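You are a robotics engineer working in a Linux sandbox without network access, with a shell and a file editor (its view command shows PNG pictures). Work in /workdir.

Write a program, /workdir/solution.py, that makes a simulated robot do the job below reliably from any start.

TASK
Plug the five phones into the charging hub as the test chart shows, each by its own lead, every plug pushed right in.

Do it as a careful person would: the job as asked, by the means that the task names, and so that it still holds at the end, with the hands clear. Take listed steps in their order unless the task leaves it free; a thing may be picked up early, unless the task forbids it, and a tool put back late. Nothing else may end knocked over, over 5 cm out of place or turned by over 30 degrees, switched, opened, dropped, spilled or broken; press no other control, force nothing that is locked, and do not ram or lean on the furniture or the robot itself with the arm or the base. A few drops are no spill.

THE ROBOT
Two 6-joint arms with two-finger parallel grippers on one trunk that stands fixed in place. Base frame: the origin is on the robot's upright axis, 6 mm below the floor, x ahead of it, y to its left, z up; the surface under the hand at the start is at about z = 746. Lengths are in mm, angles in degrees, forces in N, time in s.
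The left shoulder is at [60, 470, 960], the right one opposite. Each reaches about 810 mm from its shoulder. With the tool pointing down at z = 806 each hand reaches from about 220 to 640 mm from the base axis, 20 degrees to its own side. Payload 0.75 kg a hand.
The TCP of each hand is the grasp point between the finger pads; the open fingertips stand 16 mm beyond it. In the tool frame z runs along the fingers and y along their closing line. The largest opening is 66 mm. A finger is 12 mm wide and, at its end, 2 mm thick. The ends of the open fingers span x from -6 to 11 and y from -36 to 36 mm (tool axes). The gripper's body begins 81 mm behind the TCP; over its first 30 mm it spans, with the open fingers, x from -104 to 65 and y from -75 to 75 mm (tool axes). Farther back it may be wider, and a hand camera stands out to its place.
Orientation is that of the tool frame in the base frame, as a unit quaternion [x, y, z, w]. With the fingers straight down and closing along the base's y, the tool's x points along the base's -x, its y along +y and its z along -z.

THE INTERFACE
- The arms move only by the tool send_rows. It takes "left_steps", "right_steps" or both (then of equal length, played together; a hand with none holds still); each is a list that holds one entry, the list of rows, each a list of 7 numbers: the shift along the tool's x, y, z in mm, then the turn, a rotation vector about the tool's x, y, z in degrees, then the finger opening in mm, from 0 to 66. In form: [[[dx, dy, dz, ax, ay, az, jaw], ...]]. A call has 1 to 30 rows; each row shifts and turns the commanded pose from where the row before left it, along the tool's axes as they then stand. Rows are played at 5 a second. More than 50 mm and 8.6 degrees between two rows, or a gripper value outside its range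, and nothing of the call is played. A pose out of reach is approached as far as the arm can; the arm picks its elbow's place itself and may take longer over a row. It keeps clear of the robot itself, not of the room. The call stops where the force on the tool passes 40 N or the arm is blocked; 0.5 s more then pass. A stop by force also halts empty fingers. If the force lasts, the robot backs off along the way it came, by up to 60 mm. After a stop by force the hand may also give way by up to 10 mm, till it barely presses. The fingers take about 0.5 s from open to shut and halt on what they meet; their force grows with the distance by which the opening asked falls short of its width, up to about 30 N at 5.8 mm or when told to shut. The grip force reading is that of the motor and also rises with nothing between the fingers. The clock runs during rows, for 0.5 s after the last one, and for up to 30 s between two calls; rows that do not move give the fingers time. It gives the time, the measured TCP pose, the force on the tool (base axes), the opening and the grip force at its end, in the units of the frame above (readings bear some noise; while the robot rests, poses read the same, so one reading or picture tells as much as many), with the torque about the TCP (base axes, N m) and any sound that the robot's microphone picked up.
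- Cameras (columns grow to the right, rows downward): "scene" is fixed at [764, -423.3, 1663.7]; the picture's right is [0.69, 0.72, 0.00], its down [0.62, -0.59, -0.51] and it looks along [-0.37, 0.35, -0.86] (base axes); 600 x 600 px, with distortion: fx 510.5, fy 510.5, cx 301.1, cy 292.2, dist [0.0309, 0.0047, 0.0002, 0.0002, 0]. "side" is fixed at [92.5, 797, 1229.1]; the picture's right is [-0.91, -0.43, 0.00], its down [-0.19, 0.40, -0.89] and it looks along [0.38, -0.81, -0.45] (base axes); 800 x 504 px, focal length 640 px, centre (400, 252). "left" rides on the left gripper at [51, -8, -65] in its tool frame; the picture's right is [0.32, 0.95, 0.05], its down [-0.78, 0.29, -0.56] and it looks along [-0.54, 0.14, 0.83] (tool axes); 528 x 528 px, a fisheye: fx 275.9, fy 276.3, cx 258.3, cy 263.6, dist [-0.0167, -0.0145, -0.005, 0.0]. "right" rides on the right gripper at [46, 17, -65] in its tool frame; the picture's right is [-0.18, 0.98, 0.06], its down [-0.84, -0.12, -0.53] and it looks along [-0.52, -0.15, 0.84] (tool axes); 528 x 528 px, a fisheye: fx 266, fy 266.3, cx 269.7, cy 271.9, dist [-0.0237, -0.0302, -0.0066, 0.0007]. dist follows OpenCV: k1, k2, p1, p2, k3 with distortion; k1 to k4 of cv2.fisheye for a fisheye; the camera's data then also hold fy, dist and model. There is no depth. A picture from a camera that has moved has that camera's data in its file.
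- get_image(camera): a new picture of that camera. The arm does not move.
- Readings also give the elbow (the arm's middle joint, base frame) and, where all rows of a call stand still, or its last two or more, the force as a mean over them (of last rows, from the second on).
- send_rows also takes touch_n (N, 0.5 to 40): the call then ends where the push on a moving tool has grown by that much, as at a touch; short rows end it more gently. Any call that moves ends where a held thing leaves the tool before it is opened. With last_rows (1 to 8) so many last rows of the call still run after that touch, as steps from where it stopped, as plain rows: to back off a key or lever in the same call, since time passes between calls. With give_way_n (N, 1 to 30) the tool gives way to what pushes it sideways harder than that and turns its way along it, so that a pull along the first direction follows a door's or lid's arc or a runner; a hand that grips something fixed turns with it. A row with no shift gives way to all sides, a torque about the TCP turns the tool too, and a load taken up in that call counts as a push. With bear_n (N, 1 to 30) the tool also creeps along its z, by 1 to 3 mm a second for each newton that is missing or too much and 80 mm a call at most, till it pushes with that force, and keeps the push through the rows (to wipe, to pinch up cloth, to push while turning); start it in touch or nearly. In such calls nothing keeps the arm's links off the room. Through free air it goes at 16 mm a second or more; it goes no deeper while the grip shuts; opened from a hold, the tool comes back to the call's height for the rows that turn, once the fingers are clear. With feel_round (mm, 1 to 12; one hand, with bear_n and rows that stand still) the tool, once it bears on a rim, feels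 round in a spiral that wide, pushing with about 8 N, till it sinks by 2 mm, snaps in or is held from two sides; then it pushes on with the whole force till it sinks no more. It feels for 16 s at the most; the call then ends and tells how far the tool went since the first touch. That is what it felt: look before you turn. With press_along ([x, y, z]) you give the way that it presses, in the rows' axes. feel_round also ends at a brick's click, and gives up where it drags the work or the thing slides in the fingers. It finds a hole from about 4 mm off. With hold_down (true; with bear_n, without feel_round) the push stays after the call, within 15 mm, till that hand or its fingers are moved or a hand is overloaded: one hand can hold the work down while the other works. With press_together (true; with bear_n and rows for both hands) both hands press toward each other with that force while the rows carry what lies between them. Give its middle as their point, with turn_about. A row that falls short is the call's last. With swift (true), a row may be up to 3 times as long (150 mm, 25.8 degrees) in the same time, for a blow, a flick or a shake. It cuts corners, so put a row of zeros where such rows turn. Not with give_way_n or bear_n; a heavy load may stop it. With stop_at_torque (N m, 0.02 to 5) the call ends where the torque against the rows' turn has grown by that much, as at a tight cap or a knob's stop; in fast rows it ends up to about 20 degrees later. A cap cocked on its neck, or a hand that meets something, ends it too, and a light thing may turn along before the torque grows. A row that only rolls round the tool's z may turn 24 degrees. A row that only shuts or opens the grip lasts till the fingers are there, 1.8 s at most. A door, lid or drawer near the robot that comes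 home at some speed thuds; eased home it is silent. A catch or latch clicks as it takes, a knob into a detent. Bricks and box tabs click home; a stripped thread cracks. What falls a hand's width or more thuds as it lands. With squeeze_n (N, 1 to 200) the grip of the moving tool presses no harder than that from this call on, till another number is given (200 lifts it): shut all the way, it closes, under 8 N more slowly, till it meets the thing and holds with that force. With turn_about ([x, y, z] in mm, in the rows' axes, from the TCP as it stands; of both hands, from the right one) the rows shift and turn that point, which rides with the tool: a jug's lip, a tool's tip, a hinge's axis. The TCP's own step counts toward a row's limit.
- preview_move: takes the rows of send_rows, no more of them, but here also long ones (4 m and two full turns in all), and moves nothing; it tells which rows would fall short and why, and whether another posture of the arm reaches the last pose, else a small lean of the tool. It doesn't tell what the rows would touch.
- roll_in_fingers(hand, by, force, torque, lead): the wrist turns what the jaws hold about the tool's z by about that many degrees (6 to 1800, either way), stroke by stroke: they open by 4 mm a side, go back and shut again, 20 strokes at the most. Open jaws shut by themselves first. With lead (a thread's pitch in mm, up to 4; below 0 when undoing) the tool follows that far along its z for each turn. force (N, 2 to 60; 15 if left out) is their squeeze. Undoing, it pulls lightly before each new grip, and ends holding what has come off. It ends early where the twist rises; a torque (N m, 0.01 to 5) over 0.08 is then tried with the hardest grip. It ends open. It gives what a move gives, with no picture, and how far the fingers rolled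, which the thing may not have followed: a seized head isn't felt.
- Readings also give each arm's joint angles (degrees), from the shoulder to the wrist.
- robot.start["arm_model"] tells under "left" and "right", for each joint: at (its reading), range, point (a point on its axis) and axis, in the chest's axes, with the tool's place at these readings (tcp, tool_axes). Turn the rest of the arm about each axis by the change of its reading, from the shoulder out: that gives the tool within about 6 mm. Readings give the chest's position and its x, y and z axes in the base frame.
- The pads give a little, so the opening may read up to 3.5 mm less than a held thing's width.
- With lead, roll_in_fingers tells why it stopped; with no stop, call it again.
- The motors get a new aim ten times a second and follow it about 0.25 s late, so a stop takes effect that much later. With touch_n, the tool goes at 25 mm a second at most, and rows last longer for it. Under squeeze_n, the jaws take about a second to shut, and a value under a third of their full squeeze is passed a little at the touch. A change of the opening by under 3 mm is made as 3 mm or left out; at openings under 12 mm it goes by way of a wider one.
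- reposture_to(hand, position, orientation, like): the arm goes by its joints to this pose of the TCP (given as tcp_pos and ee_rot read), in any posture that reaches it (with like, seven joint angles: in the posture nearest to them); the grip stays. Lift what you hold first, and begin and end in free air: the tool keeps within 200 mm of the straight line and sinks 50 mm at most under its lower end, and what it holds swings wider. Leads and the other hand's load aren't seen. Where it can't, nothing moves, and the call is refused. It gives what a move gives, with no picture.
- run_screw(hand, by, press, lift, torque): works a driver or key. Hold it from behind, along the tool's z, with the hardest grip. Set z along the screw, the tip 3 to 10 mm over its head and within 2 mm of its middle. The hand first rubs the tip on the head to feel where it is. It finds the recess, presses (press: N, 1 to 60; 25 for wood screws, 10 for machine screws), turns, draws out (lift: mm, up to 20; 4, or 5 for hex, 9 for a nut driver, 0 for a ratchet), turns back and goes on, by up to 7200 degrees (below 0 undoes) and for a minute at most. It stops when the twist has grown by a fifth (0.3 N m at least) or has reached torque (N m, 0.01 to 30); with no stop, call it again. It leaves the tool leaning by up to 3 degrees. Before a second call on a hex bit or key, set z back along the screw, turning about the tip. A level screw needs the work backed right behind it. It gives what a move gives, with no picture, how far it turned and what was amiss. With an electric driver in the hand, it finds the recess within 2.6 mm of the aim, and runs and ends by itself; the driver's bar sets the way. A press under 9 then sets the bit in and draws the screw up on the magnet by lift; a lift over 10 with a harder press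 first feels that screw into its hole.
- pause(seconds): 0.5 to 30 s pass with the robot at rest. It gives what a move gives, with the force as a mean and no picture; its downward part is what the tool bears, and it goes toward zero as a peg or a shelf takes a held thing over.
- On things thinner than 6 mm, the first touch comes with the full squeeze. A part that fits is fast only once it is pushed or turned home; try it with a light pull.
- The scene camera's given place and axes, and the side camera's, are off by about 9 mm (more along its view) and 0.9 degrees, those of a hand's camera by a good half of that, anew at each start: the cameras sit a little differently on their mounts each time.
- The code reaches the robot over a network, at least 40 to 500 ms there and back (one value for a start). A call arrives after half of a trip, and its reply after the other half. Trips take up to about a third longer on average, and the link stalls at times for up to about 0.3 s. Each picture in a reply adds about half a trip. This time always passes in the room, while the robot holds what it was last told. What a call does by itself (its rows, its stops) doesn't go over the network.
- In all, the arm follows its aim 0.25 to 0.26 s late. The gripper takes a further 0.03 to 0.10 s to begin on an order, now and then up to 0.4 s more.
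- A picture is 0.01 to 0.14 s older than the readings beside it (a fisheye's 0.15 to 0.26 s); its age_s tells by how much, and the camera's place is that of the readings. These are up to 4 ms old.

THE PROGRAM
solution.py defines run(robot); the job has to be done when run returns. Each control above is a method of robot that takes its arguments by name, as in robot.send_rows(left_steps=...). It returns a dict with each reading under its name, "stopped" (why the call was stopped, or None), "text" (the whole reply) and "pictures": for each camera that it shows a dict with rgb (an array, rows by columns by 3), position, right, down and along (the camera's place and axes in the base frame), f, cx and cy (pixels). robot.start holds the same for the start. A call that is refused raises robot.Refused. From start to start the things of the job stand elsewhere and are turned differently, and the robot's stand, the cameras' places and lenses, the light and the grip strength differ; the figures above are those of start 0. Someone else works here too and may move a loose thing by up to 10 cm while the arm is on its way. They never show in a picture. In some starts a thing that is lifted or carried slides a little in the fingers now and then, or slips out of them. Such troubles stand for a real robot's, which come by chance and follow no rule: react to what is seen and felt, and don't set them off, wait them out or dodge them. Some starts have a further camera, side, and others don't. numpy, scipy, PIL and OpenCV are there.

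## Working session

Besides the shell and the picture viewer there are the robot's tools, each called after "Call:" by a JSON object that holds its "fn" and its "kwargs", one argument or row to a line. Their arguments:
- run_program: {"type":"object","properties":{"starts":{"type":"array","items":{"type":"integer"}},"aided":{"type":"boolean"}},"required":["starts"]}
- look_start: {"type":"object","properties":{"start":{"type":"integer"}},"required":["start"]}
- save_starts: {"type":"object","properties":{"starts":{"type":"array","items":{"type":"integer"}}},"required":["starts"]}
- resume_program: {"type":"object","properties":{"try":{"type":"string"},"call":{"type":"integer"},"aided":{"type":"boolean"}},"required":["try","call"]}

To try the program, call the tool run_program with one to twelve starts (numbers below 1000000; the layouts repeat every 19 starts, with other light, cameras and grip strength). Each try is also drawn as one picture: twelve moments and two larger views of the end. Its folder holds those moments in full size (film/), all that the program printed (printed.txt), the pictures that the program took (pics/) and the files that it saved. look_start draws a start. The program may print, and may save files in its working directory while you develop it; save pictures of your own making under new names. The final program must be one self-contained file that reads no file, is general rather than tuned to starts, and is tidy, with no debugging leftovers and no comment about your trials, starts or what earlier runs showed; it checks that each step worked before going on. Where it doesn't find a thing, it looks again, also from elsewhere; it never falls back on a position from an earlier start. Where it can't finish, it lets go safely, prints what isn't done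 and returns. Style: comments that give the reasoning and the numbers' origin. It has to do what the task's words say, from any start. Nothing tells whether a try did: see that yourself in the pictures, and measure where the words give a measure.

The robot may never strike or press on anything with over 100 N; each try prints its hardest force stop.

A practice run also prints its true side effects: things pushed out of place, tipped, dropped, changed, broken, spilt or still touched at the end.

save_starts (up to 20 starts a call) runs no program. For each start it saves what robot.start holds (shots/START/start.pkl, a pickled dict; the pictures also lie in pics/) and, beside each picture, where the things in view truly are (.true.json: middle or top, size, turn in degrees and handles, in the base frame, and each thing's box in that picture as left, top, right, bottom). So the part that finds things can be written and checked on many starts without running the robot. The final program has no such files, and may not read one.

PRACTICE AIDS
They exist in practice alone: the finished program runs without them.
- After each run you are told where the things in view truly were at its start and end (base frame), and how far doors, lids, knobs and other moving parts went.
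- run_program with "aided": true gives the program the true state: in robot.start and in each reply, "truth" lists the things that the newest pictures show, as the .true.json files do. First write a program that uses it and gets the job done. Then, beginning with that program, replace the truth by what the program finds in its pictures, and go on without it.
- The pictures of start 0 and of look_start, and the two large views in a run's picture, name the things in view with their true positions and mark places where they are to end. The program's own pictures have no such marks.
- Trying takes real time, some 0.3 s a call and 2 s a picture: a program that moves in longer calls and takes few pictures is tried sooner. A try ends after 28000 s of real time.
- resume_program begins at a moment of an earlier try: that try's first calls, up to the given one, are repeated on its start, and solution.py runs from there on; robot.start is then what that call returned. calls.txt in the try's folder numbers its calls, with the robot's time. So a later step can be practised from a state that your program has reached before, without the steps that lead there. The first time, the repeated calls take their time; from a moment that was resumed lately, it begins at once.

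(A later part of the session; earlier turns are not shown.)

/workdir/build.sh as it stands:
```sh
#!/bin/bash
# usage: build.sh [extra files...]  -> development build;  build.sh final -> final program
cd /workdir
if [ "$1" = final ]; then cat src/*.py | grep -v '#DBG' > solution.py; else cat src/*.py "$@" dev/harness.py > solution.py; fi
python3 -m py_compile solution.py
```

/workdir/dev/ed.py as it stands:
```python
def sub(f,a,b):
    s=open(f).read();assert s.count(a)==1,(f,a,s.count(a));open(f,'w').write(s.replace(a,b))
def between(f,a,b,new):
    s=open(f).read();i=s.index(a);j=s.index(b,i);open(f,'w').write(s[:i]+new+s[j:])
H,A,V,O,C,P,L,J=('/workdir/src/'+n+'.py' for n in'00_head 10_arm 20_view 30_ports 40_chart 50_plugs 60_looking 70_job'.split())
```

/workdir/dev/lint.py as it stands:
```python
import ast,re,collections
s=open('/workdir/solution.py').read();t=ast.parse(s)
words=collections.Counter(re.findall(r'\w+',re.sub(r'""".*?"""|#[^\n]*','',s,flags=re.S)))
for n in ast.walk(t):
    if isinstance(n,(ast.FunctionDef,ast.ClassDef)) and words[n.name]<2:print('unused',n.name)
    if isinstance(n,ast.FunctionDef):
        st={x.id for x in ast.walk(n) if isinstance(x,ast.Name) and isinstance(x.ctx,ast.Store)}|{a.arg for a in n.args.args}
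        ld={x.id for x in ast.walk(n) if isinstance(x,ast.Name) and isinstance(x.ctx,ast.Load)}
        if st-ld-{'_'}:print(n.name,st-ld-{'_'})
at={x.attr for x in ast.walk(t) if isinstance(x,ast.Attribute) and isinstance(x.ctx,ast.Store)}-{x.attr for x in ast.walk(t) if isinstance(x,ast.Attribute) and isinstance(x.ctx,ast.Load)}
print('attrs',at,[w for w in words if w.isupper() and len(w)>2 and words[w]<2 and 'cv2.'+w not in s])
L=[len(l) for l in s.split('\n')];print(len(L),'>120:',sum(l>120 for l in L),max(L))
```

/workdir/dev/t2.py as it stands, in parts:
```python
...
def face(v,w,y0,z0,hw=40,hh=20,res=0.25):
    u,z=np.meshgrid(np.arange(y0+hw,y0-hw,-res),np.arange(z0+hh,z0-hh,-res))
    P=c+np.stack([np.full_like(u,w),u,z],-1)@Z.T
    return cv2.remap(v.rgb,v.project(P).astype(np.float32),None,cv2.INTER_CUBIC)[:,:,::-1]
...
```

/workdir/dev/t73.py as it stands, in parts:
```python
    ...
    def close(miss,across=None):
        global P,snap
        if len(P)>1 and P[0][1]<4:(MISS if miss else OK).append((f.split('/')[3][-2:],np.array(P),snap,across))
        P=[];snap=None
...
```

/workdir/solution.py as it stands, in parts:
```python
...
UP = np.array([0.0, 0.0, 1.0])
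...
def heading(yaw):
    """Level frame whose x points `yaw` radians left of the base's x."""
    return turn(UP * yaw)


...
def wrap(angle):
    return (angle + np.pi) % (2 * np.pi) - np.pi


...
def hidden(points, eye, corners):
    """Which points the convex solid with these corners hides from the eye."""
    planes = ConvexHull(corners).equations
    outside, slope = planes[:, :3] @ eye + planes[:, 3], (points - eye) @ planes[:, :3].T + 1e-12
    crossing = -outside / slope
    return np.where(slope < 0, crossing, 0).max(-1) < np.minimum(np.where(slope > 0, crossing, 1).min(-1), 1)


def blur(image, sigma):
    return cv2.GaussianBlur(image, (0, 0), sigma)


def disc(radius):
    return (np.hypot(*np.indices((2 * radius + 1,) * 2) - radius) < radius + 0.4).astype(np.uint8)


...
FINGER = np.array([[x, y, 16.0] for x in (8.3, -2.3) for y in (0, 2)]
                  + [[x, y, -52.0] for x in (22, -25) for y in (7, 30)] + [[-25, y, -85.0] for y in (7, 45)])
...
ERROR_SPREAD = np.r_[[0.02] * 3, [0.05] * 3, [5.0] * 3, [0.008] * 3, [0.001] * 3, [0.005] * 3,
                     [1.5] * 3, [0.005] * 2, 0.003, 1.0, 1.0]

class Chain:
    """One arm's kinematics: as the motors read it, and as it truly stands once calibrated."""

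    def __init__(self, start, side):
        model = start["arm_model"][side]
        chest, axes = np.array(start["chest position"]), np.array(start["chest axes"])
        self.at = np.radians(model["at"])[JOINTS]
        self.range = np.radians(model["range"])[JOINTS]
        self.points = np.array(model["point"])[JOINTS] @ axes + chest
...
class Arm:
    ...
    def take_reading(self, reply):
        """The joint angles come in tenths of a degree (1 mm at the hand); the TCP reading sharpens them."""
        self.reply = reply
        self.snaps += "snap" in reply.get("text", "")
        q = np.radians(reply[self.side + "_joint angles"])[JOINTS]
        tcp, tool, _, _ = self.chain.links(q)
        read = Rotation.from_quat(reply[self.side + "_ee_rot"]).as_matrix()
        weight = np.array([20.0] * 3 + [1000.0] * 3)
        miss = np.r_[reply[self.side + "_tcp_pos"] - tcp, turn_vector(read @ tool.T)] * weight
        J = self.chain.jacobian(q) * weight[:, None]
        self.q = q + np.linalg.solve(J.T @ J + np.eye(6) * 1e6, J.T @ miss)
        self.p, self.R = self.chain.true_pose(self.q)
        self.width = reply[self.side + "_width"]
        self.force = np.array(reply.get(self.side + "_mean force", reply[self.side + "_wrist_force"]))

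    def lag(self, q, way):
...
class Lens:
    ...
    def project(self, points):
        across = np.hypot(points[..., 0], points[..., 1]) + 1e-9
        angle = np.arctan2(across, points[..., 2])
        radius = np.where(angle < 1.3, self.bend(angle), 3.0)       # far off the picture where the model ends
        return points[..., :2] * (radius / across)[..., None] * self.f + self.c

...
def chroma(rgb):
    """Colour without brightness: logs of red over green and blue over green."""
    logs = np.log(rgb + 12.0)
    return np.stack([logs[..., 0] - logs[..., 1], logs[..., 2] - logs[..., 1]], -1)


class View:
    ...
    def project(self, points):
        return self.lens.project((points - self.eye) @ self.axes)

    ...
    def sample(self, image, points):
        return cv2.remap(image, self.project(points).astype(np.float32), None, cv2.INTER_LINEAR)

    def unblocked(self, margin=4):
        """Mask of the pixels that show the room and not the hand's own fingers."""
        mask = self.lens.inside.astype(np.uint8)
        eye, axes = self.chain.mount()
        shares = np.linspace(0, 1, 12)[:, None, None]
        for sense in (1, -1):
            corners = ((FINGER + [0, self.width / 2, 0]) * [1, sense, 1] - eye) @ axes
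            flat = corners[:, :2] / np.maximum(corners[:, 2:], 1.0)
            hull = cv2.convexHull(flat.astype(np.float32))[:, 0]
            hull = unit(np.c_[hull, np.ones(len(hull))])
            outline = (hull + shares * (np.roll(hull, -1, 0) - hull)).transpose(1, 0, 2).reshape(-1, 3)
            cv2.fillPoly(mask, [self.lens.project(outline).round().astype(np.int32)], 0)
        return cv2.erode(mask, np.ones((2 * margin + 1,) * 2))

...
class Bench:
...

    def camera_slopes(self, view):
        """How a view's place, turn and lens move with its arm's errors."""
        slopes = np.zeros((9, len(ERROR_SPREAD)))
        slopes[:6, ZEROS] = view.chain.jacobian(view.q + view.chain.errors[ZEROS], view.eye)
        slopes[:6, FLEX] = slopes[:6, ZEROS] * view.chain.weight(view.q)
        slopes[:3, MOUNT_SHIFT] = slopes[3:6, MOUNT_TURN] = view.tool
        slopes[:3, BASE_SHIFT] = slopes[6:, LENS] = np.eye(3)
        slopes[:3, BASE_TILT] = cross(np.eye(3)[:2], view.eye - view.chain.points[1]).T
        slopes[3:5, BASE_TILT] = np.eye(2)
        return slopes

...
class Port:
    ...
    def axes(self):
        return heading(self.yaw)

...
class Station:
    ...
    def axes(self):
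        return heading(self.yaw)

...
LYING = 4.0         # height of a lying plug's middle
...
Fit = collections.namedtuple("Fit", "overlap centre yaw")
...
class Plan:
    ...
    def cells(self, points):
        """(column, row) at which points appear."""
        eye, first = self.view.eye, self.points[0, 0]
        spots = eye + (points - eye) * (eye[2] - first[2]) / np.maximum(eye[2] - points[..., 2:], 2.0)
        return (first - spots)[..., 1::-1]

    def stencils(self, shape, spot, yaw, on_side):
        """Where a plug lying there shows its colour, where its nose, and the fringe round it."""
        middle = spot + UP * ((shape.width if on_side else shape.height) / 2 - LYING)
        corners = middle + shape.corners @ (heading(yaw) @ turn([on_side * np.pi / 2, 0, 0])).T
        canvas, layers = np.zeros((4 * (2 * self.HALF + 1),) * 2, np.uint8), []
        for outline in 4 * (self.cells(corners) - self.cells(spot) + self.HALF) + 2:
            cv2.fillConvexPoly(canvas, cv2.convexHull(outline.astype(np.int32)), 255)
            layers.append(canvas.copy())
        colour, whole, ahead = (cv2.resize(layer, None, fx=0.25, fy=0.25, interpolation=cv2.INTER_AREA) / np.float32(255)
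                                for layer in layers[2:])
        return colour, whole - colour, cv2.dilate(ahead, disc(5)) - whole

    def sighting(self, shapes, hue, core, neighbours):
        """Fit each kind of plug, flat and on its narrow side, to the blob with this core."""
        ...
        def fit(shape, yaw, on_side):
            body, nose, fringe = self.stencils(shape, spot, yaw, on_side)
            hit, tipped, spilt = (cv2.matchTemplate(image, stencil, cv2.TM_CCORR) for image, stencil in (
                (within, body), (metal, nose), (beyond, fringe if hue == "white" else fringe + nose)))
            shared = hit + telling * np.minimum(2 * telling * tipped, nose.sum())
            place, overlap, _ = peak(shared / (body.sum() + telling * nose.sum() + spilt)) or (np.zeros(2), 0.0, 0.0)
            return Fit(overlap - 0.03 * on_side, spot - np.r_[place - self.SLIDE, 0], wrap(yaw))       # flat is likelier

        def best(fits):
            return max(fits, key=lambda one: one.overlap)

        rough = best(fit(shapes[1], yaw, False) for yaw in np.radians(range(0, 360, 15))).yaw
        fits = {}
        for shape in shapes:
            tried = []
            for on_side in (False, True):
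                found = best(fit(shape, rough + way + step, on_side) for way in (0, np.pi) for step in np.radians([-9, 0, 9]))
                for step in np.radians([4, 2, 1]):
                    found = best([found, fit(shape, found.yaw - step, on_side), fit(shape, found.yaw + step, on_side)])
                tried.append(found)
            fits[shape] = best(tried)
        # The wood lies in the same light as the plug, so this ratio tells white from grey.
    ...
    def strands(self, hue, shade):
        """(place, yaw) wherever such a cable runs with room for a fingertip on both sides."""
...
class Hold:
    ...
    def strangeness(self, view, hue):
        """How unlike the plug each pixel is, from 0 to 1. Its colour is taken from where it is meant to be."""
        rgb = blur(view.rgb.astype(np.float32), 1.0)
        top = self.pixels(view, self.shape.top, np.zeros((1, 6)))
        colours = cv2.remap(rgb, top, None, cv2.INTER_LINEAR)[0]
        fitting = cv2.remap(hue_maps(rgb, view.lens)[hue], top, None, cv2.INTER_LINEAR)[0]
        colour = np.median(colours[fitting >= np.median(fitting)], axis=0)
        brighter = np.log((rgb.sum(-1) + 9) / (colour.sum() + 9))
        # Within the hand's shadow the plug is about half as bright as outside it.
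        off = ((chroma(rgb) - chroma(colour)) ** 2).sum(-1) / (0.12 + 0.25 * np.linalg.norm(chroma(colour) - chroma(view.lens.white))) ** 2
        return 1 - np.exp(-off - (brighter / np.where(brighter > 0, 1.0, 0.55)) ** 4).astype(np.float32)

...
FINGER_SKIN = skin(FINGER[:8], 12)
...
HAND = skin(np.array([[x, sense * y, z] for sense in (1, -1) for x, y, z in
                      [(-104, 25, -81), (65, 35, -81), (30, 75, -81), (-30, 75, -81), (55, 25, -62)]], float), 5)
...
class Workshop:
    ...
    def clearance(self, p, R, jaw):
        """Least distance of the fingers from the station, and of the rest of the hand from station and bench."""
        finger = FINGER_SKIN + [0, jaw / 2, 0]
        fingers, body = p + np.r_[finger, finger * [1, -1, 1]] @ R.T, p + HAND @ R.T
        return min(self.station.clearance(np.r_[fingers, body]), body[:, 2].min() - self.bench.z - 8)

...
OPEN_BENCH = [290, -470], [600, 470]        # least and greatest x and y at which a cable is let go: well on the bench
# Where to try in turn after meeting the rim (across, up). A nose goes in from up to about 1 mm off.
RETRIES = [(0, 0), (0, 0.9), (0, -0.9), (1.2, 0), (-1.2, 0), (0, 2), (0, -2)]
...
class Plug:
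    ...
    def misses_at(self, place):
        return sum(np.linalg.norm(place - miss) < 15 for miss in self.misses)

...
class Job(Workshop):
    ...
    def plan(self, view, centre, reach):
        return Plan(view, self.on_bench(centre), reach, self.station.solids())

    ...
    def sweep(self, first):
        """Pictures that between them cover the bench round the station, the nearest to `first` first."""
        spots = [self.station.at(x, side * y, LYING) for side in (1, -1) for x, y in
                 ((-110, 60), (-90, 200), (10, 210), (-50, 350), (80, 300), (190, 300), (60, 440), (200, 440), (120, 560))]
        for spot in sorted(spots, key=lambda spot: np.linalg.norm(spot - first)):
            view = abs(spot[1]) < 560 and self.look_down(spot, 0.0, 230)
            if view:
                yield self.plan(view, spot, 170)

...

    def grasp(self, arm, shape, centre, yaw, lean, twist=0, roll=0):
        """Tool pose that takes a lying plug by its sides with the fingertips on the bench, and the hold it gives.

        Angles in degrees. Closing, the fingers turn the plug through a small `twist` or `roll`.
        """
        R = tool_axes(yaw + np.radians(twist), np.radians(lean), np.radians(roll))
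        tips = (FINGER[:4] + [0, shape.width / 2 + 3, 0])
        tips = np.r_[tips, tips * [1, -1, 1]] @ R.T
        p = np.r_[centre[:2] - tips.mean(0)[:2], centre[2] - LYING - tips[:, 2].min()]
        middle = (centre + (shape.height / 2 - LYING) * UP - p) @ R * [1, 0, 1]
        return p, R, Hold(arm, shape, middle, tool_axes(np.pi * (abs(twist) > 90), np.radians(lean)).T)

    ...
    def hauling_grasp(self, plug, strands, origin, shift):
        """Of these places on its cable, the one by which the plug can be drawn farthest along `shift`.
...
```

```bash
cd /workdir && cat src/30_ports.py src/40_chart.py
```

```text
# ---------------------------------------------------------------- ports

# Hub and rack come in slightly different sizes. Their parts and plugs are to scale, so all their measures
# here, taken from rectified pictures, hold for ports that stand PITCH apart.
PITCH = {"wide": 55.7, "slim": 84.5}
PORT_SIZE = {"wide": np.array([15.4, 7.6]), "slim": np.array([11.4, 5.2])}      # outside the metal rim
RIM = 1.15
PLAIN = 0.55        # an empty port explains about 0.9 of the picture there, other things under 0.5


def plane_grid(centre, across, up, half_width, half_height, step):
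    """Points of a picture-like grid on a plane: columns run along `across`, rows against `up`."""
    columns, rows = (np.arange(-round(half / step), round(half / step) + 1) * step for half in (half_width, half_height))
    return centre + columns[None, :, None] * across - rows[:, None, None] * up


def soft_box(size, half, step, sigma):
    """A blurred rectangle on the same kind of grid."""
    x, y = (np.arange(-round(h / step), round(h / step) + 1) * step for h in half)
    x, y = (special.ndtr((t + s / 2) / w) - special.ndtr((t - s / 2) / w) for t, s, w in zip((x, y), size, sigma))
    return np.outer(y, x).astype(np.float32)


class Port:
    """A socket in an upright face; a plug goes in along `axes[:, 0]`."""

    def __init__(self, name, kind, scale, centre, yaw):
        self.name, self.kind, self.scale, self.centre, self.yaw = name, kind, scale, centre, yaw
        self.sightings, self.doubtful, self.filled = [], False, False

    @property
    def axes(self):
        return heading(self.yaw)

    def sight(self, view, reach):
        """Pixel of the port's middle in a view and the share of the picture there that rim and hole explain."""
        step, size = 0.2, self.scale * PORT_SIZE[self.kind]
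        line = (self.centre - view.eye) @ self.axes
        distance = np.linalg.norm(line)
        if line[0] < 0.35 * distance:
            return None, 0.0
        # About a pixel of blur, stretched where the face is seen at a slant.
        sigma = 0.85 * distance / view.lens.f[0] * np.hypot(line[0], line[1:]) / line[0]
        half = size / 2 + [2.5, 1.2]
        hole = soft_box(size - 2 * RIM, half, step, sigma)
        rim = soft_box(size, half, step, sigma) - hole
        patterns = np.linalg.qr(np.c_[np.ones(hole.size), hole.ravel(), rim.ravel()])[0].T[1:]
        points = plane_grid(self.centre, -self.axes[:, 1], UP, *(half + reach), step)
        patch = np.sqrt(view.sample(view.rgb.astype(np.float32), points))

        def slide(image, pattern):
            return cv2.matchTemplate(image, pattern.reshape(hole.shape).astype(np.float32), cv2.TM_CCORR)

        explained, total, ones = 0.0, 0.02 * hole.size, np.ones_like(hole)
        for channel in cv2.split(patch - patch.mean((0, 1))):
            explained += sum(slide(channel, pattern) ** 2 for pattern in patterns)
            total += slide(channel ** 2, ones) - slide(channel, ones) ** 2 / hole.size
        bright_rim = slide(patch[..., 2].copy(), rim / rim.sum() - hole / hole.sum()) > 0
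        best = peak(explained / total * bright_rim)
        if best is None:
            return None, 0.0
        row, column = best[0] + (np.array(hole.shape) - points.shape[:2]) / 2
        return view.project(self.centre - step * (column * self.axes[:, 1] + row * UP)), best[1]

    def triangulate(self, views, reach):
        """Cross the sight lines; False unless two or more agree and differ enough in direction."""
        near = [view for view in views if np.linalg.norm(view.eye - self.centre) < 230 and view.shows(self.centre, 14)]
        seen = [(view, pixel) for view in near for pixel, share in [self.sight(view, reach)] if share > PLAIN]
        while len(seen) >= 2:
            fit = least_squares(lambda x: np.concatenate([view.project(x) - pixel for view, pixel in seen]),
                                self.centre, loss="soft_l1", f_scale=0.5)
            misses = np.linalg.norm(fit.fun.reshape(-1, 2), axis=1)
            if misses.max() < 0.9:
                lines = unit(np.array([fit.x - view.eye for view, _ in seen]))
                if (lines @ lines.T).min() > np.cos(np.radians(12)):
                    return False
                self.centre, self.sightings = fit.x, [view for view, _ in seen]
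                return True
            del seen[misses.argmax()]
        return False


def mosaic(views, points, solids=()):
    """The views blended on a level grid; the nearest and steepest count most. Also gives their weight."""
    total, weights = np.zeros(points.shape, np.float32), np.zeros(points.shape[:2], np.float32)
    for view in views:
        pixels, line = view.project(points).astype(np.float32), view.eye - points
        weight = (200 * line[..., 2] / (line ** 2).sum(-1)) ** 4
        weight *= cv2.remap(view.unblocked(), pixels, None, cv2.INTER_NEAREST)
        for corners in solids:
            weight *= cv2.resize(1.0 - hidden(points[::4, ::4], view.eye, corners), weight.shape[::-1])
        total += cv2.remap(view.rgb, pixels, None, cv2.INTER_LINEAR) * weight[..., None]
        weights += weight
    return total / (weights[..., None] + 1e-9), weights


def row_of_five(score, least, pitches, axis, slack):
    """Indices of five peaks of a map that follow each other at equal steps, roughly along one of its axes."""
    spots = np.argwhere((score == cv2.dilate(score, np.ones((11, 11)))) & (score > least))
    spots = spots[np.argsort(-score[tuple(spots.T)])[:40]]
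    best = None
    for first, last in itertools.permutations(spots, 2):
        along = last - first
        if along[axis] > 2 * abs(along[1 - axis]) and pitches[0] < np.hypot(*along) / 4 < pitches[1]:
            gaps = np.linalg.norm(np.linspace(first, last, 5)[:, None] - spots, axis=-1)
            chosen = spots[gaps.argmin(1)]
            if gaps.min(1).max() < slack and score[tuple(chosen.T)].min() > least:
                best, least = chosen, score[tuple(chosen.T)].min()
    return best


class Chart:
    """The card that leans behind the rack; its frame is at the middle one of its five phone icons."""

    LEAN = np.radians(30)

    def __init__(self, icon, yaw, span=(-145, 310)):
        self.icon, self.yaw, self.span = icon, yaw, span
        self.axes = heading(yaw) @ turn([0, self.LEAN, 0])

    def grid(self, half_width, half_height, step):
        return plane_grid(self.icon, -self.axes[:, 1], self.axes[:, 2], half_width, half_height, step)

    def clearance(self, points):
        x, y, z = ((points - self.icon) @ self.axes).T
        return np.max([-x - 10, self.span[0] - y, y - self.span[1], z - 200], 0).min()


class Station:
    """The hub with the rack of phones and the chart behind it.

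    Its frame stands on the bench under the middle port, x into the hub. The sizes here were measured in the
    pictures; they only say where to look and what to keep clear of, as each port is then triangulated.
    """

    HUB_TOP, HUB_PORT_HEIGHT, DIGIT_SETBACK = 39.0, 24.8, 15.0
    PHONE_SETBACK, PHONE_PORT_HEIGHT = 66.0, 69.2

    def __init__(self, views, bench_z):
        scale = rack = 0.97     # the middle of their range
        for _ in range(2):
            digits = self.find_digits(views, bench_z + scale * self.HUB_TOP)
            along = digits[0] - digits[-1]
            scale = np.linalg.norm(along) / 4 / PITCH["wide"]
        self.yaw = np.arctan2(-along[0], along[1])
        self.origin = np.r_[digits.mean(0)[:2], bench_z] - scale * self.DIGIT_SETBACK * self.axes[:, 0]
        self.hub, self.phones = [], []
        for k in range(5):
            centre = self.at(0, scale * (2 - k) * PITCH["wide"], scale * self.HUB_PORT_HEIGHT)
            self.hub.append(Port(f"hub port {k + 1}", "wide", scale, centre, self.yaw))
            centre = self.at(self.PHONE_SETBACK, rack * (2 - k) * PITCH["slim"], rack * self.PHONE_PORT_HEIGHT)
            self.phones.append(Port(f"phone {k + 1}", "slim", rack, centre, self.yaw))
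        self.chart = Chart(self.at(340, 0, 178), self.yaw, span=(-330, 330))        # roughly, until it is read

    @property
    def axes(self):
        return heading(self.yaw)

    def at(self, x, y, z):
        return self.origin + self.axes @ [x, y, z]

    def local(self, points):
        return (points - self.origin) @ self.axes

    @staticmethod
    def find_digits(views, z):
        """The five numbers on the hub, from the left: white spots on black, in a row at equal steps."""
        step = 2.0
        points = plane_grid(np.array([480.0, 0, z]), np.array([0, -1.0, 0]), np.array([1.0, 0, 0]), 520, 220, step)
        rgb, weight = mosaic(views, points)
        ground = cv2.morphologyEx(rgb.max(-1), cv2.MORPH_OPEN, np.ones((9, 9)))
        ground = cv2.dilate(ground, np.ones((9, 9)))
        white = rgb.min(-1)
        score = (blur(white, 2.0) - blur(white, 6.0)) * (ground < 0.6 * np.median(rgb[weight > 0].max(-1)))
        row = row_of_five(score, 5.0, (44 / step, 66 / step), axis=1, slack=3.2)
        if row is None:
            raise Trouble("the hub was not found")
        return points[row[:, 0], row[:, 1]]

    def settle(self):
        """Take the frame from the triangulated ports, and move the ports not seen yet into line with them."""
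        for row in (self.hub, self.phones):
            known = [k for k in range(5) if row[k].sightings]
            if len(known) >= 2:
                step, first = np.polyfit(known, [row[k].centre for k in known], 1)
                for k, port in enumerate(row):
                    port.yaw, port.scale = np.arctan2(step[0], -step[1]), np.linalg.norm(step) / PITCH[port.kind]
                    if k not in known:
                        port.centre = first + k * step
        self.yaw = self.hub[2].yaw
        self.origin[:2] = self.hub[2].centre[:2]

    def boxes(self):
        """Opposite corners of the hub, the rack and each seated plug, from the spacing and height of the ports."""
        ports = self.hub + self.phones
        centres = self.local(np.array([port.centre for port in ports]))
        (_, y, z), pitch = centres[2], (centres[0, 1] - centres[4, 1]) / 4
        hub = [0, y - 2.5 * pitch, 0], [0.95 * pitch, y + 2.5 * pitch, 1.58 * z]
        (x, y, z), pitch = centres[7], (centres[5, 1] - centres[9, 1]) / 4
        rack = [x - 4, y - 2.56 * pitch, 0], [x + 1.85 * pitch, y + 2.56 * pitch, z + 8]
        return np.array([hub, rack, *centres[[port.filled for port in ports], None] + [[-40, -11, -6], [0, 11, 6]]])

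    def solids(self):
        return [self.origin + ((low + high) / 2 + CORNERS * (high - low)) @ self.axes.T for low, high in self.boxes()]

    def clearance(self, points):
        """Least distance of the points from hub, rack, seated plugs and chart."""
        local, (low, high) = self.local(points).T[:, None], self.boxes().transpose(1, 2, 0)[..., None]
        return min(self.chart.clearance(points), np.maximum(low - local, local - high).max(0).min())


# ---------------------------------------------------------------- the chart

# The colours in use, as shares of white in a picture.
LEAD_COLOURS = {"red": (0.85, 0.25, 0.23), "white": (0.95, 0.95, 0.95), "blue": (0.25, 0.42, 0.8),
                "yellow": (0.98, 0.85, 0.22), "grey": (0.6, 0.62, 0.65)}
PHONE_COLOURS = {"black": (0.2, 0.2, 0.22), "pink": (0.95, 0.55, 0.72), "purple": (0.5, 0.3, 0.72),
                 "green": (0.22, 0.65, 0.32), "orange": (0.98, 0.52, 0.15)}


def name_colours(seen, palette):
    """A different name for each of five colours, or None if they do not look like the palette's.

    Only the pattern of the five counts, so brightness, colour cast and blur drop out.
    """
    def pattern(colours):
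        colours = colours - 0.6 * colours.mean(1, keepdims=True)        # shading alters brightness most
        colours = colours - colours.mean(0)
        return colours / (np.linalg.norm(colours) + 1e-9)

    likeness = pattern(np.array(seen)) @ pattern(np.array(list(palette.values()))).T
    rows, order = linear_sum_assignment(-likeness)
    return [list(palette)[k] for k in order] if likeness[rows, order].sum() > 0.85 else None


def read_phone_colours(station):
    """From the phones' ends on both sides of their ports."""
    seen = []
    for port in station.phones:
        spots = port.centre + np.outer([-18, -15, -12, 12, 15, 18], port.axes[:, 1])
        seen.append(np.median([view.sample(view.rgb, spots[None])[0] for view in port.sightings], (0, 1)))
    return name_colours(seen, PHONE_COLOURS)


def read_chart(view, chart):
    """(lead colour, phone colour) for ports 1 to 5, and where the middle icon is; None if not all is in view.

    The lines are 45 mm apart; in each, a bar of the lead's colour ends at a dark icon with a rim of the
    phone's colour.
    """
    points = chart.grid(320, 180, 1.0)
    rgb = view.sample(view.rgb.astype(np.float32), points)
    free = cv2.erode(view.sample(view.unblocked(1), points), np.ones((35, 67)), anchor=(46, 17), borderValue=0)
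    paper = blur(cv2.dilate(blur(rgb, 2.0), np.ones((49, 49))), 8.0) + 1
    rgb = rgb / paper
    solid = cv2.morphologyEx(rgb.min(-1), cv2.MORPH_CLOSE, np.ones((21, 11)))        # lettering and bars vanish
    solid = cv2.GaussianBlur(solid, (0, 0), sigmaX=6, sigmaY=11)
    darker = np.minimum(np.roll(solid, 24, 1), np.roll(solid, -24, 1)) - solid
    icons = row_of_five(darker * free, 0.15, (35, 56), axis=0, slack=8)
    if icons is None:
        return None
    leads = name_colours([rgb[i + 5:i + 10, j - 42:j - 18].mean((0, 1)) for i, j in icons], LEAD_COLOURS)
    phones = name_colours([rgb[i - 16:i + 1, j - 12:j + 13].mean((0, 1)) for i, j in icons], PHONE_COLOURS)
    if not (leads and phones):
        return None
    return list(zip(leads, phones)), points[tuple(icons[2])]


def locate_chart(first, second, icon, guess):
    """The card's true plane: the one on which two pictures of it agree. `icon` is as read from the second."""
    greys = [blur(view.rgb[..., 1].astype(np.float32), 1.5) for view in (first, second)]
    marks = [(grey - blur(grey, 4.0)) * view.unblocked(10) for grey, view in zip(greys, (first, second))]

    def likeness(chart):
        a, b = (view.sample(mark, chart.grid(130, 90, 3.0)) for mark, view in zip(marks, (first, second)))
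        return (a * b).sum() / (np.linalg.norm(a * (b != 0)) * np.linalg.norm(b * (a != 0)) + 1e-9)

    return max((Chart(icon + farther * unit(icon - second.eye), guess.yaw + turned)
                for farther in range(-60, 61, 4) for turned in np.radians(range(-16, 17, 2))), key=likeness)
```

```bash
cd /workdir && ./build.sh final && python3 dev/lint.py; awk 'length>120 && !/#DBG/ {print FILENAME":"FNR": "$0}' src/*.py
```

```text
camera_slopes {'self'}
grasp {'self'}
attrs {'force'} []
2193 >120: 19 139
src/10_arm.py:99:         q = np.array([np.arctan2(wrist[1], wrist[0]) * self.axes[0, 2], self.at[1] + shoulder, self.at[2] + elbow, 0, 0, 0])
src/20_view.py:261:             prior = 1 / np.r_[ERROR_SPREAD ** 2, ERROR_SPREAD ** 2, 15.0 ** 2, np.tile(self.SLACK, count) ** 2 + slack ** 2 / 9]
src/30_ports.py:13:     columns, rows = (np.arange(-round(half / step), round(half / step) + 1) * step for half in (half_width, half_height))
src/50_plugs.py:41:         return plane_grid(UP * self.height / 2, *np.eye(3)[:2], self.length / 2 - 4, self.width / 2 - 3, 1.5).reshape(-1, 3)
src/50_plugs.py:101:     return np.where(cv2.blur(wooden.astype(np.float32), (71, 71))[..., None] > 0.1, median, lens.wood).astype(np.float32)
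src/50_plugs.py:154:         colour, whole, ahead = (cv2.resize(layer, None, fx=0.25, fy=0.25, interpolation=cv2.INTER_AREA) / np.float32(255)
src/50_plugs.py:167:         within = own + cv2.morphologyEx(sum(maps.values()) - maps["wood"] - maps[hue], cv2.MORPH_TOPHAT, disc(4)) * free / 2
src/50_plugs.py:177:             return Fit(overlap - 0.03 * on_side, spot - np.r_[place - self.SLIDE, 0], wrap(yaw))       # flat is likelier
src/50_plugs.py:187:                 found = best(fit(shape, rough + way + step, on_side) for way in (0, np.pi) for step in np.radians([-9, 0, 9]))
src/50_plugs.py:205:         found = [self.sighting(shapes, hue, cores == k, cv2.dilate(thick * np.isin(cores, likely) * (cores != k), disc(4)))
src/50_plugs.py:272:         return view.lens.project((points - (eye - self.centre) @ self.axes) @ (self.axes.T @ eye_axes)).astype(np.float32)
src/50_plugs.py:283:         off = ((chroma(rgb) - chroma(colour)) ** 2).sum(-1) / (0.12 + 0.25 * np.linalg.norm(chroma(colour) - chroma(view.lens.white))) ** 2
src/50_plugs.py:292:             return np.any([hidden(self.centre + points @ self.axes.T, eye, (FINGER + [0, view.width / 2, 0]) * [1, sense, 1])
src/50_plugs.py:311:             gx, gy = (cv2.remap(slope, on_edges, None, cv2.INTER_CUBIC).reshape(len(changes), -1, 3, 3).mean(2) for slope in slopes)
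src/70_job.py:103:                  ((-110, 60), (-90, 200), (10, 210), (-50, 350), (80, 300), (190, 300), (60, 440), (200, 440), (120, 560))]
src/70_job.py:286:                 options.append((min(ahead, 150) - aside / 2 + run @ way - 100 * plug.misses_at(place), (place, yaw, run)))
src/70_job.py:302:             bare = cv2.remap(plan.maps["wood"] + 1 - plan.known, plan.cells(points).astype(np.float32), None, cv2.INTER_LINEAR)
src/70_job.py:402:             choice = view and self.hauling_grasp(plug, self.plan(view, choice[0], 0).strands(plug.hue, plug.shade), origin, shift)
src/70_job.py:468:         bare = [view.sample(bare, plane_grid(centre, *heading(yaw).T[:2], 30, 24, 1.0)).mean() for centre, yaw, *_ in places]
```

```bash
cd /workdir/dev && python3 - <<'E'
from ed import *
sub(A,"""        q = np.array([np.arctan2(wrist[1], wrist[0]) * self.axes[0, 2], self.at[1] + shoulder, self.at[2] + elbow, 0, 0, 0])
""","""        bearing = np.arctan2(wrist[1], wrist[0]) * self.axes[0, 2]
        q = np.array([bearing, self.at[1] + shoulder, self.at[2] + elbow, 0, 0, 0])
""")
sub(A,"""reply[self.side + "_wrist_force"]))
""","""reply[self.side + "_wrist_force"]))  #DBG
""")
sub(V,"""            prior = 1 / np.r_[ERROR_SPREAD ** 2, ERROR_SPREAD ** 2, 15.0 ** 2, np.tile(self.SLACK, count) ** 2 + slack ** 2 / 9]
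""","""            prior = np.r_[ERROR_SPREAD, ERROR_SPREAD, 15.0, np.hypot(np.tile(self.SLACK, count), slack / 3)] ** -2
""")
sub(V,"""    def camera_slopes(self, view):""","""    @staticmethod
    def camera_slopes(view):""")
sub(O,"""def plane_grid(centre, across, up, half_width, half_height, step):
    \"\"\"Points of a picture-like grid on a plane: columns run along `across`, rows against `up`.\"\"\"
    columns, rows = (np.arange(-round(half / step), round(half / step) + 1) * step for half in (half_width, half_height))
    return centre + columns[None, :, None] * across - rows[:, None, None] * up
""","""def ticks(half, step):
    \"\"\"Even steps through 0 that reach about `half` to either side.\"\"\"
    return np.arange(-round(half / step), round(half / step) + 1) * step


def plane_grid(centre, across, up, half_width, half_height, step):
    \"\"\"Points of a picture-like grid on a plane: columns run along `across`, rows against `up`.\"\"\"
    return centre + ticks(half_width, step)[None, :, None] * across - ticks(half_height, step)[:, None, None] * up
""")
sub(O,"""    x, y = (np.arange(-round(h / step), round(h / step) + 1) * step for h in half)
""","""    x, y = (ticks(h, step) for h in half)
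""")
sub(P,"""        return plane_grid(UP * self.height / 2, *np.eye(3)[:2], self.length / 2 - 4, self.width / 2 - 3, 1.5).reshape(-1, 3)
""","""        face = plane_grid(UP * self.height / 2, *np.eye(3)[:2], self.length / 2 - 4, self.width / 2 - 3, 1.5)
        return face.reshape(-1, 3)
""")
sub(P,"""    return np.where(cv2.blur(wooden.astype(np.float32), (71, 71))[..., None] > 0.1, median, lens.wood).astype(np.float32)
""","""    enough = cv2.blur(wooden.astype(np.float32), (71, 71)) > 0.1
    return np.where(enough[..., None], median, lens.wood).astype(np.float32)
""")
sub(P,"""            layers.append(canvas.copy())
        colour, whole, ahead = (cv2.resize(layer, None, fx=0.25, fy=0.25, interpolation=cv2.INTER_AREA) / np.float32(255)
                                for layer in layers[2:])
""","""            layers.append(cv2.resize(canvas, None, fx=0.25, fy=0.25, interpolation=cv2.INTER_AREA))
        colour, whole, ahead = np.float32(layers[2:]) / 255
""")
sub(P,"""        within = own + cv2.morphologyEx(sum(maps.values()) - maps["wood"] - maps[hue], cv2.MORPH_TOPHAT, disc(4)) * free / 2
        beyond = own + (1 - self.known[near]) / 2
""","""        cables = cv2.morphologyEx(sum(maps.values()) - maps["wood"] - maps[hue], cv2.MORPH_TOPHAT, disc(4)) * free
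        within, beyond = own + cables / 2, own + (1 - self.known[near]) / 2
""")
sub(P,"""            return Fit(overlap - 0.03 * on_side, spot - np.r_[place - self.SLIDE, 0], wrap(yaw))       # flat is likelier
""","""            overlap -= 0.03 * on_side       # flat is likelier
            return Fit(overlap, spot - np.r_[place - self.SLIDE, 0], wrap(yaw))
""")
sub(P,"""        fits = {}
        for shape in shapes:""","""        fits, yaws = {}, rough + np.radians([-9, 0, 9, 171, 180, 189])
        for shape in shapes:""")
sub(P,"""best(fit(shape, rough + way + step, on_side) for way in (0, np.pi) for step in np.radians([-9, 0, 9]))""","""best(fit(shape, yaw, on_side) for yaw in yaws)""")
sub(P,"""        found = [self.sighting(shapes, hue, cores == k, cv2.dilate(thick * np.isin(cores, likely) * (cores != k), disc(4)))
                 for k in likely]
""","""        thick *= np.isin(cores, likely)
        found = [self.sighting(shapes, hue, cores == k, cv2.dilate(thick * (cores != k), disc(4))) for k in likely]
""")
sub(P,"""        return view.lens.project((points - (eye - self.centre) @ self.axes) @ (self.axes.T @ eye_axes)).astype(np.float32)
""","""        lines = points - (eye - self.centre) @ self.axes
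        return view.lens.project(lines @ (self.axes.T @ eye_axes)).astype(np.float32)
""")
sub(P,"""        # Within the hand's shadow the plug is about half as bright as outside it.
        off = ((chroma(rgb) - chroma(colour)) ** 2).sum(-1) / (0.12 + 0.25 * np.linalg.norm(chroma(colour) - chroma(view.lens.white))) ** 2
""","""        vivid = np.linalg.norm(chroma(colour) - chroma(view.lens.white))        # sheen shifts a vivid colour more
        off = ((chroma(rgb) - chroma(colour)) ** 2).sum(-1) / (0.12 + 0.25 * vivid) ** 2
        # Within the hand's shadow the plug is about half as bright as outside it.
""")
sub(P,"""            return np.any([hidden(self.centre + points @ self.axes.T, eye, (FINGER + [0, view.width / 2, 0]) * [1, sense, 1])
                           for sense in (1, -1)], 0)
""","""            points = self.centre + points @ self.axes.T
            return np.any([hidden(points, eye, finger) for finger in on_both_fingers(FINGER, view.width)], 0)
""")
sub(A,"""class Chain:""","""def on_both_fingers(points, jaw):
    \"\"\"Where these points of a finger lie on one and on the other at this opening.\"\"\"
    return (points + [0, jaw / 2, 0]) * np.array([[[1, 1, 1]], [[1, -1, 1]]])


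class Chain:""")
sub(V,"""        for sense in (1, -1):
            corners = ((FINGER + [0, self.width / 2, 0]) * [1, sense, 1] - eye) @ axes
""","""        for finger in on_both_fingers(FINGER, self.width):
            corners = (finger - eye) @ axes
""")
sub(L,"""        finger = FINGER_SKIN + [0, jaw / 2, 0]
        fingers, body = p + np.r_[finger, finger * [1, -1, 1]] @ R.T, p + HAND @ R.T
""","""        fingers, body = p + np.vstack(on_both_fingers(FINGER_SKIN, jaw)) @ R.T, p + HAND @ R.T
""")
sub(J,"""        tips = (FINGER[:4] + [0, shape.width / 2 + 3, 0])
        tips = np.r_[tips, tips * [1, -1, 1]] @ R.T
""","""        tips = np.vstack(on_both_fingers(FINGER[:4], shape.width + 6)) @ R.T
""")
sub(P,"""            gx, gy = (cv2.remap(slope, on_edges, None, cv2.INTER_CUBIC).reshape(len(changes), -1, 3, 3).mean(2) for slope in slopes)
""","""            gx, gy = (cv2.remap(slope, on_edges, None, cv2.INTER_CUBIC).reshape(len(changes), -1, 3, 3).mean(2)
                      for slope in slopes)
""")
sub(J,"""        spots = [self.station.at(x, side * y, LYING) for side in (1, -1) for x, y in
                 ((-110, 60), (-90, 200), (10, 210), (-50, 350), (80, 300), (190, 300), (60, 440), (200, 440), (120, 560))]
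""","""        spots = [self.station.at(x, side * y, LYING) for side in (1, -1) for x, y in SWEEP]
""")
sub(J,"""# Where to try in turn after""","""# Where to look for a lost plug, in the station's frame and mirrored: a picture's width apart or less.
SWEEP = [(-110, 60), (-90, 200), (10, 210), (-50, 350), (80, 300), (190, 300), (60, 440), (200, 440), (120, 560)]
# Where to try in turn after""")
sub(J,"""                options.append((min(ahead, 150) - aside / 2 + run @ way - 100 * plug.misses_at(place), (place, yaw, run)))
""","""                merit = min(ahead, 150) - aside / 2 + run @ way - 100 * plug.misses_at(place)
                options.append((merit, (place, yaw, run)))
""")
sub(J,"""            bare = cv2.remap(plan.maps["wood"] + 1 - plan.known, plan.cells(points).astype(np.float32), None, cv2.INTER_LINEAR)
""","""            cells = plan.cells(points).astype(np.float32)
            bare = cv2.remap(plan.maps["wood"] + 1 - plan.known, cells, None, cv2.INTER_LINEAR)
""")
sub(J,"""            choice = view and self.hauling_grasp(plug, self.plan(view, choice[0], 0).strands(plug.hue, plug.shade), origin, shift)
""","""            close = view and self.plan(view, choice[0], 0)
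            choice = close and self.hauling_grasp(plug, close.strands(plug.hue, plug.shade), origin, shift)
""")
sub(J,"""        bare = [view.sample(bare, plane_grid(centre, *heading(yaw).T[:2], 30, 24, 1.0)).mean() for centre, yaw, *_ in places]
""","""        beds = (plane_grid(centre, *heading(yaw).T[:2], 30, 24, 1.0) for centre, yaw, *_ in places)
        bare = [view.sample(bare, bed).mean() for bed in beds]
""")
sub(J,"""    def grasp(self, arm, shape""","""    @staticmethod
    def grasp(arm, shape""")
E
cd .. && ./build.sh final && python3 dev/lint.py; awk 'length>120 && !/#DBG/ {print FILENAME":"FNR": "$0}' src/*.py; grep -n -i -E "start [0-9]|trial|earlier run|tries|layout|debug" solution.py; grep -n "print(" solution.py; ./build.sh
```

```text
attrs set() []
2212 >120: 0 120
1501:RETRIES = [(0, 0), (0, 0.9), (0, -0.9), (1.2, 0), (-1.2, 0), (0, 2), (0, -2)]
2027:        for across in np.add(RETRIES, [aside, 0]):
551:    def footprint(self, view):
603:        cover = np.array([self.footprint(view) for view in self.views])
2187:                    print(f"Trying again: {trouble}.")
2201:        print(f"Stopping: {trouble}.")
2206:            print(f"Not parked: {trouble}.")
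2209:        print("Not plugged in: " + (", ".join(left) or "any lead") + ".")
2211:        print("All five phones are plugged in as the chart shows.")
```

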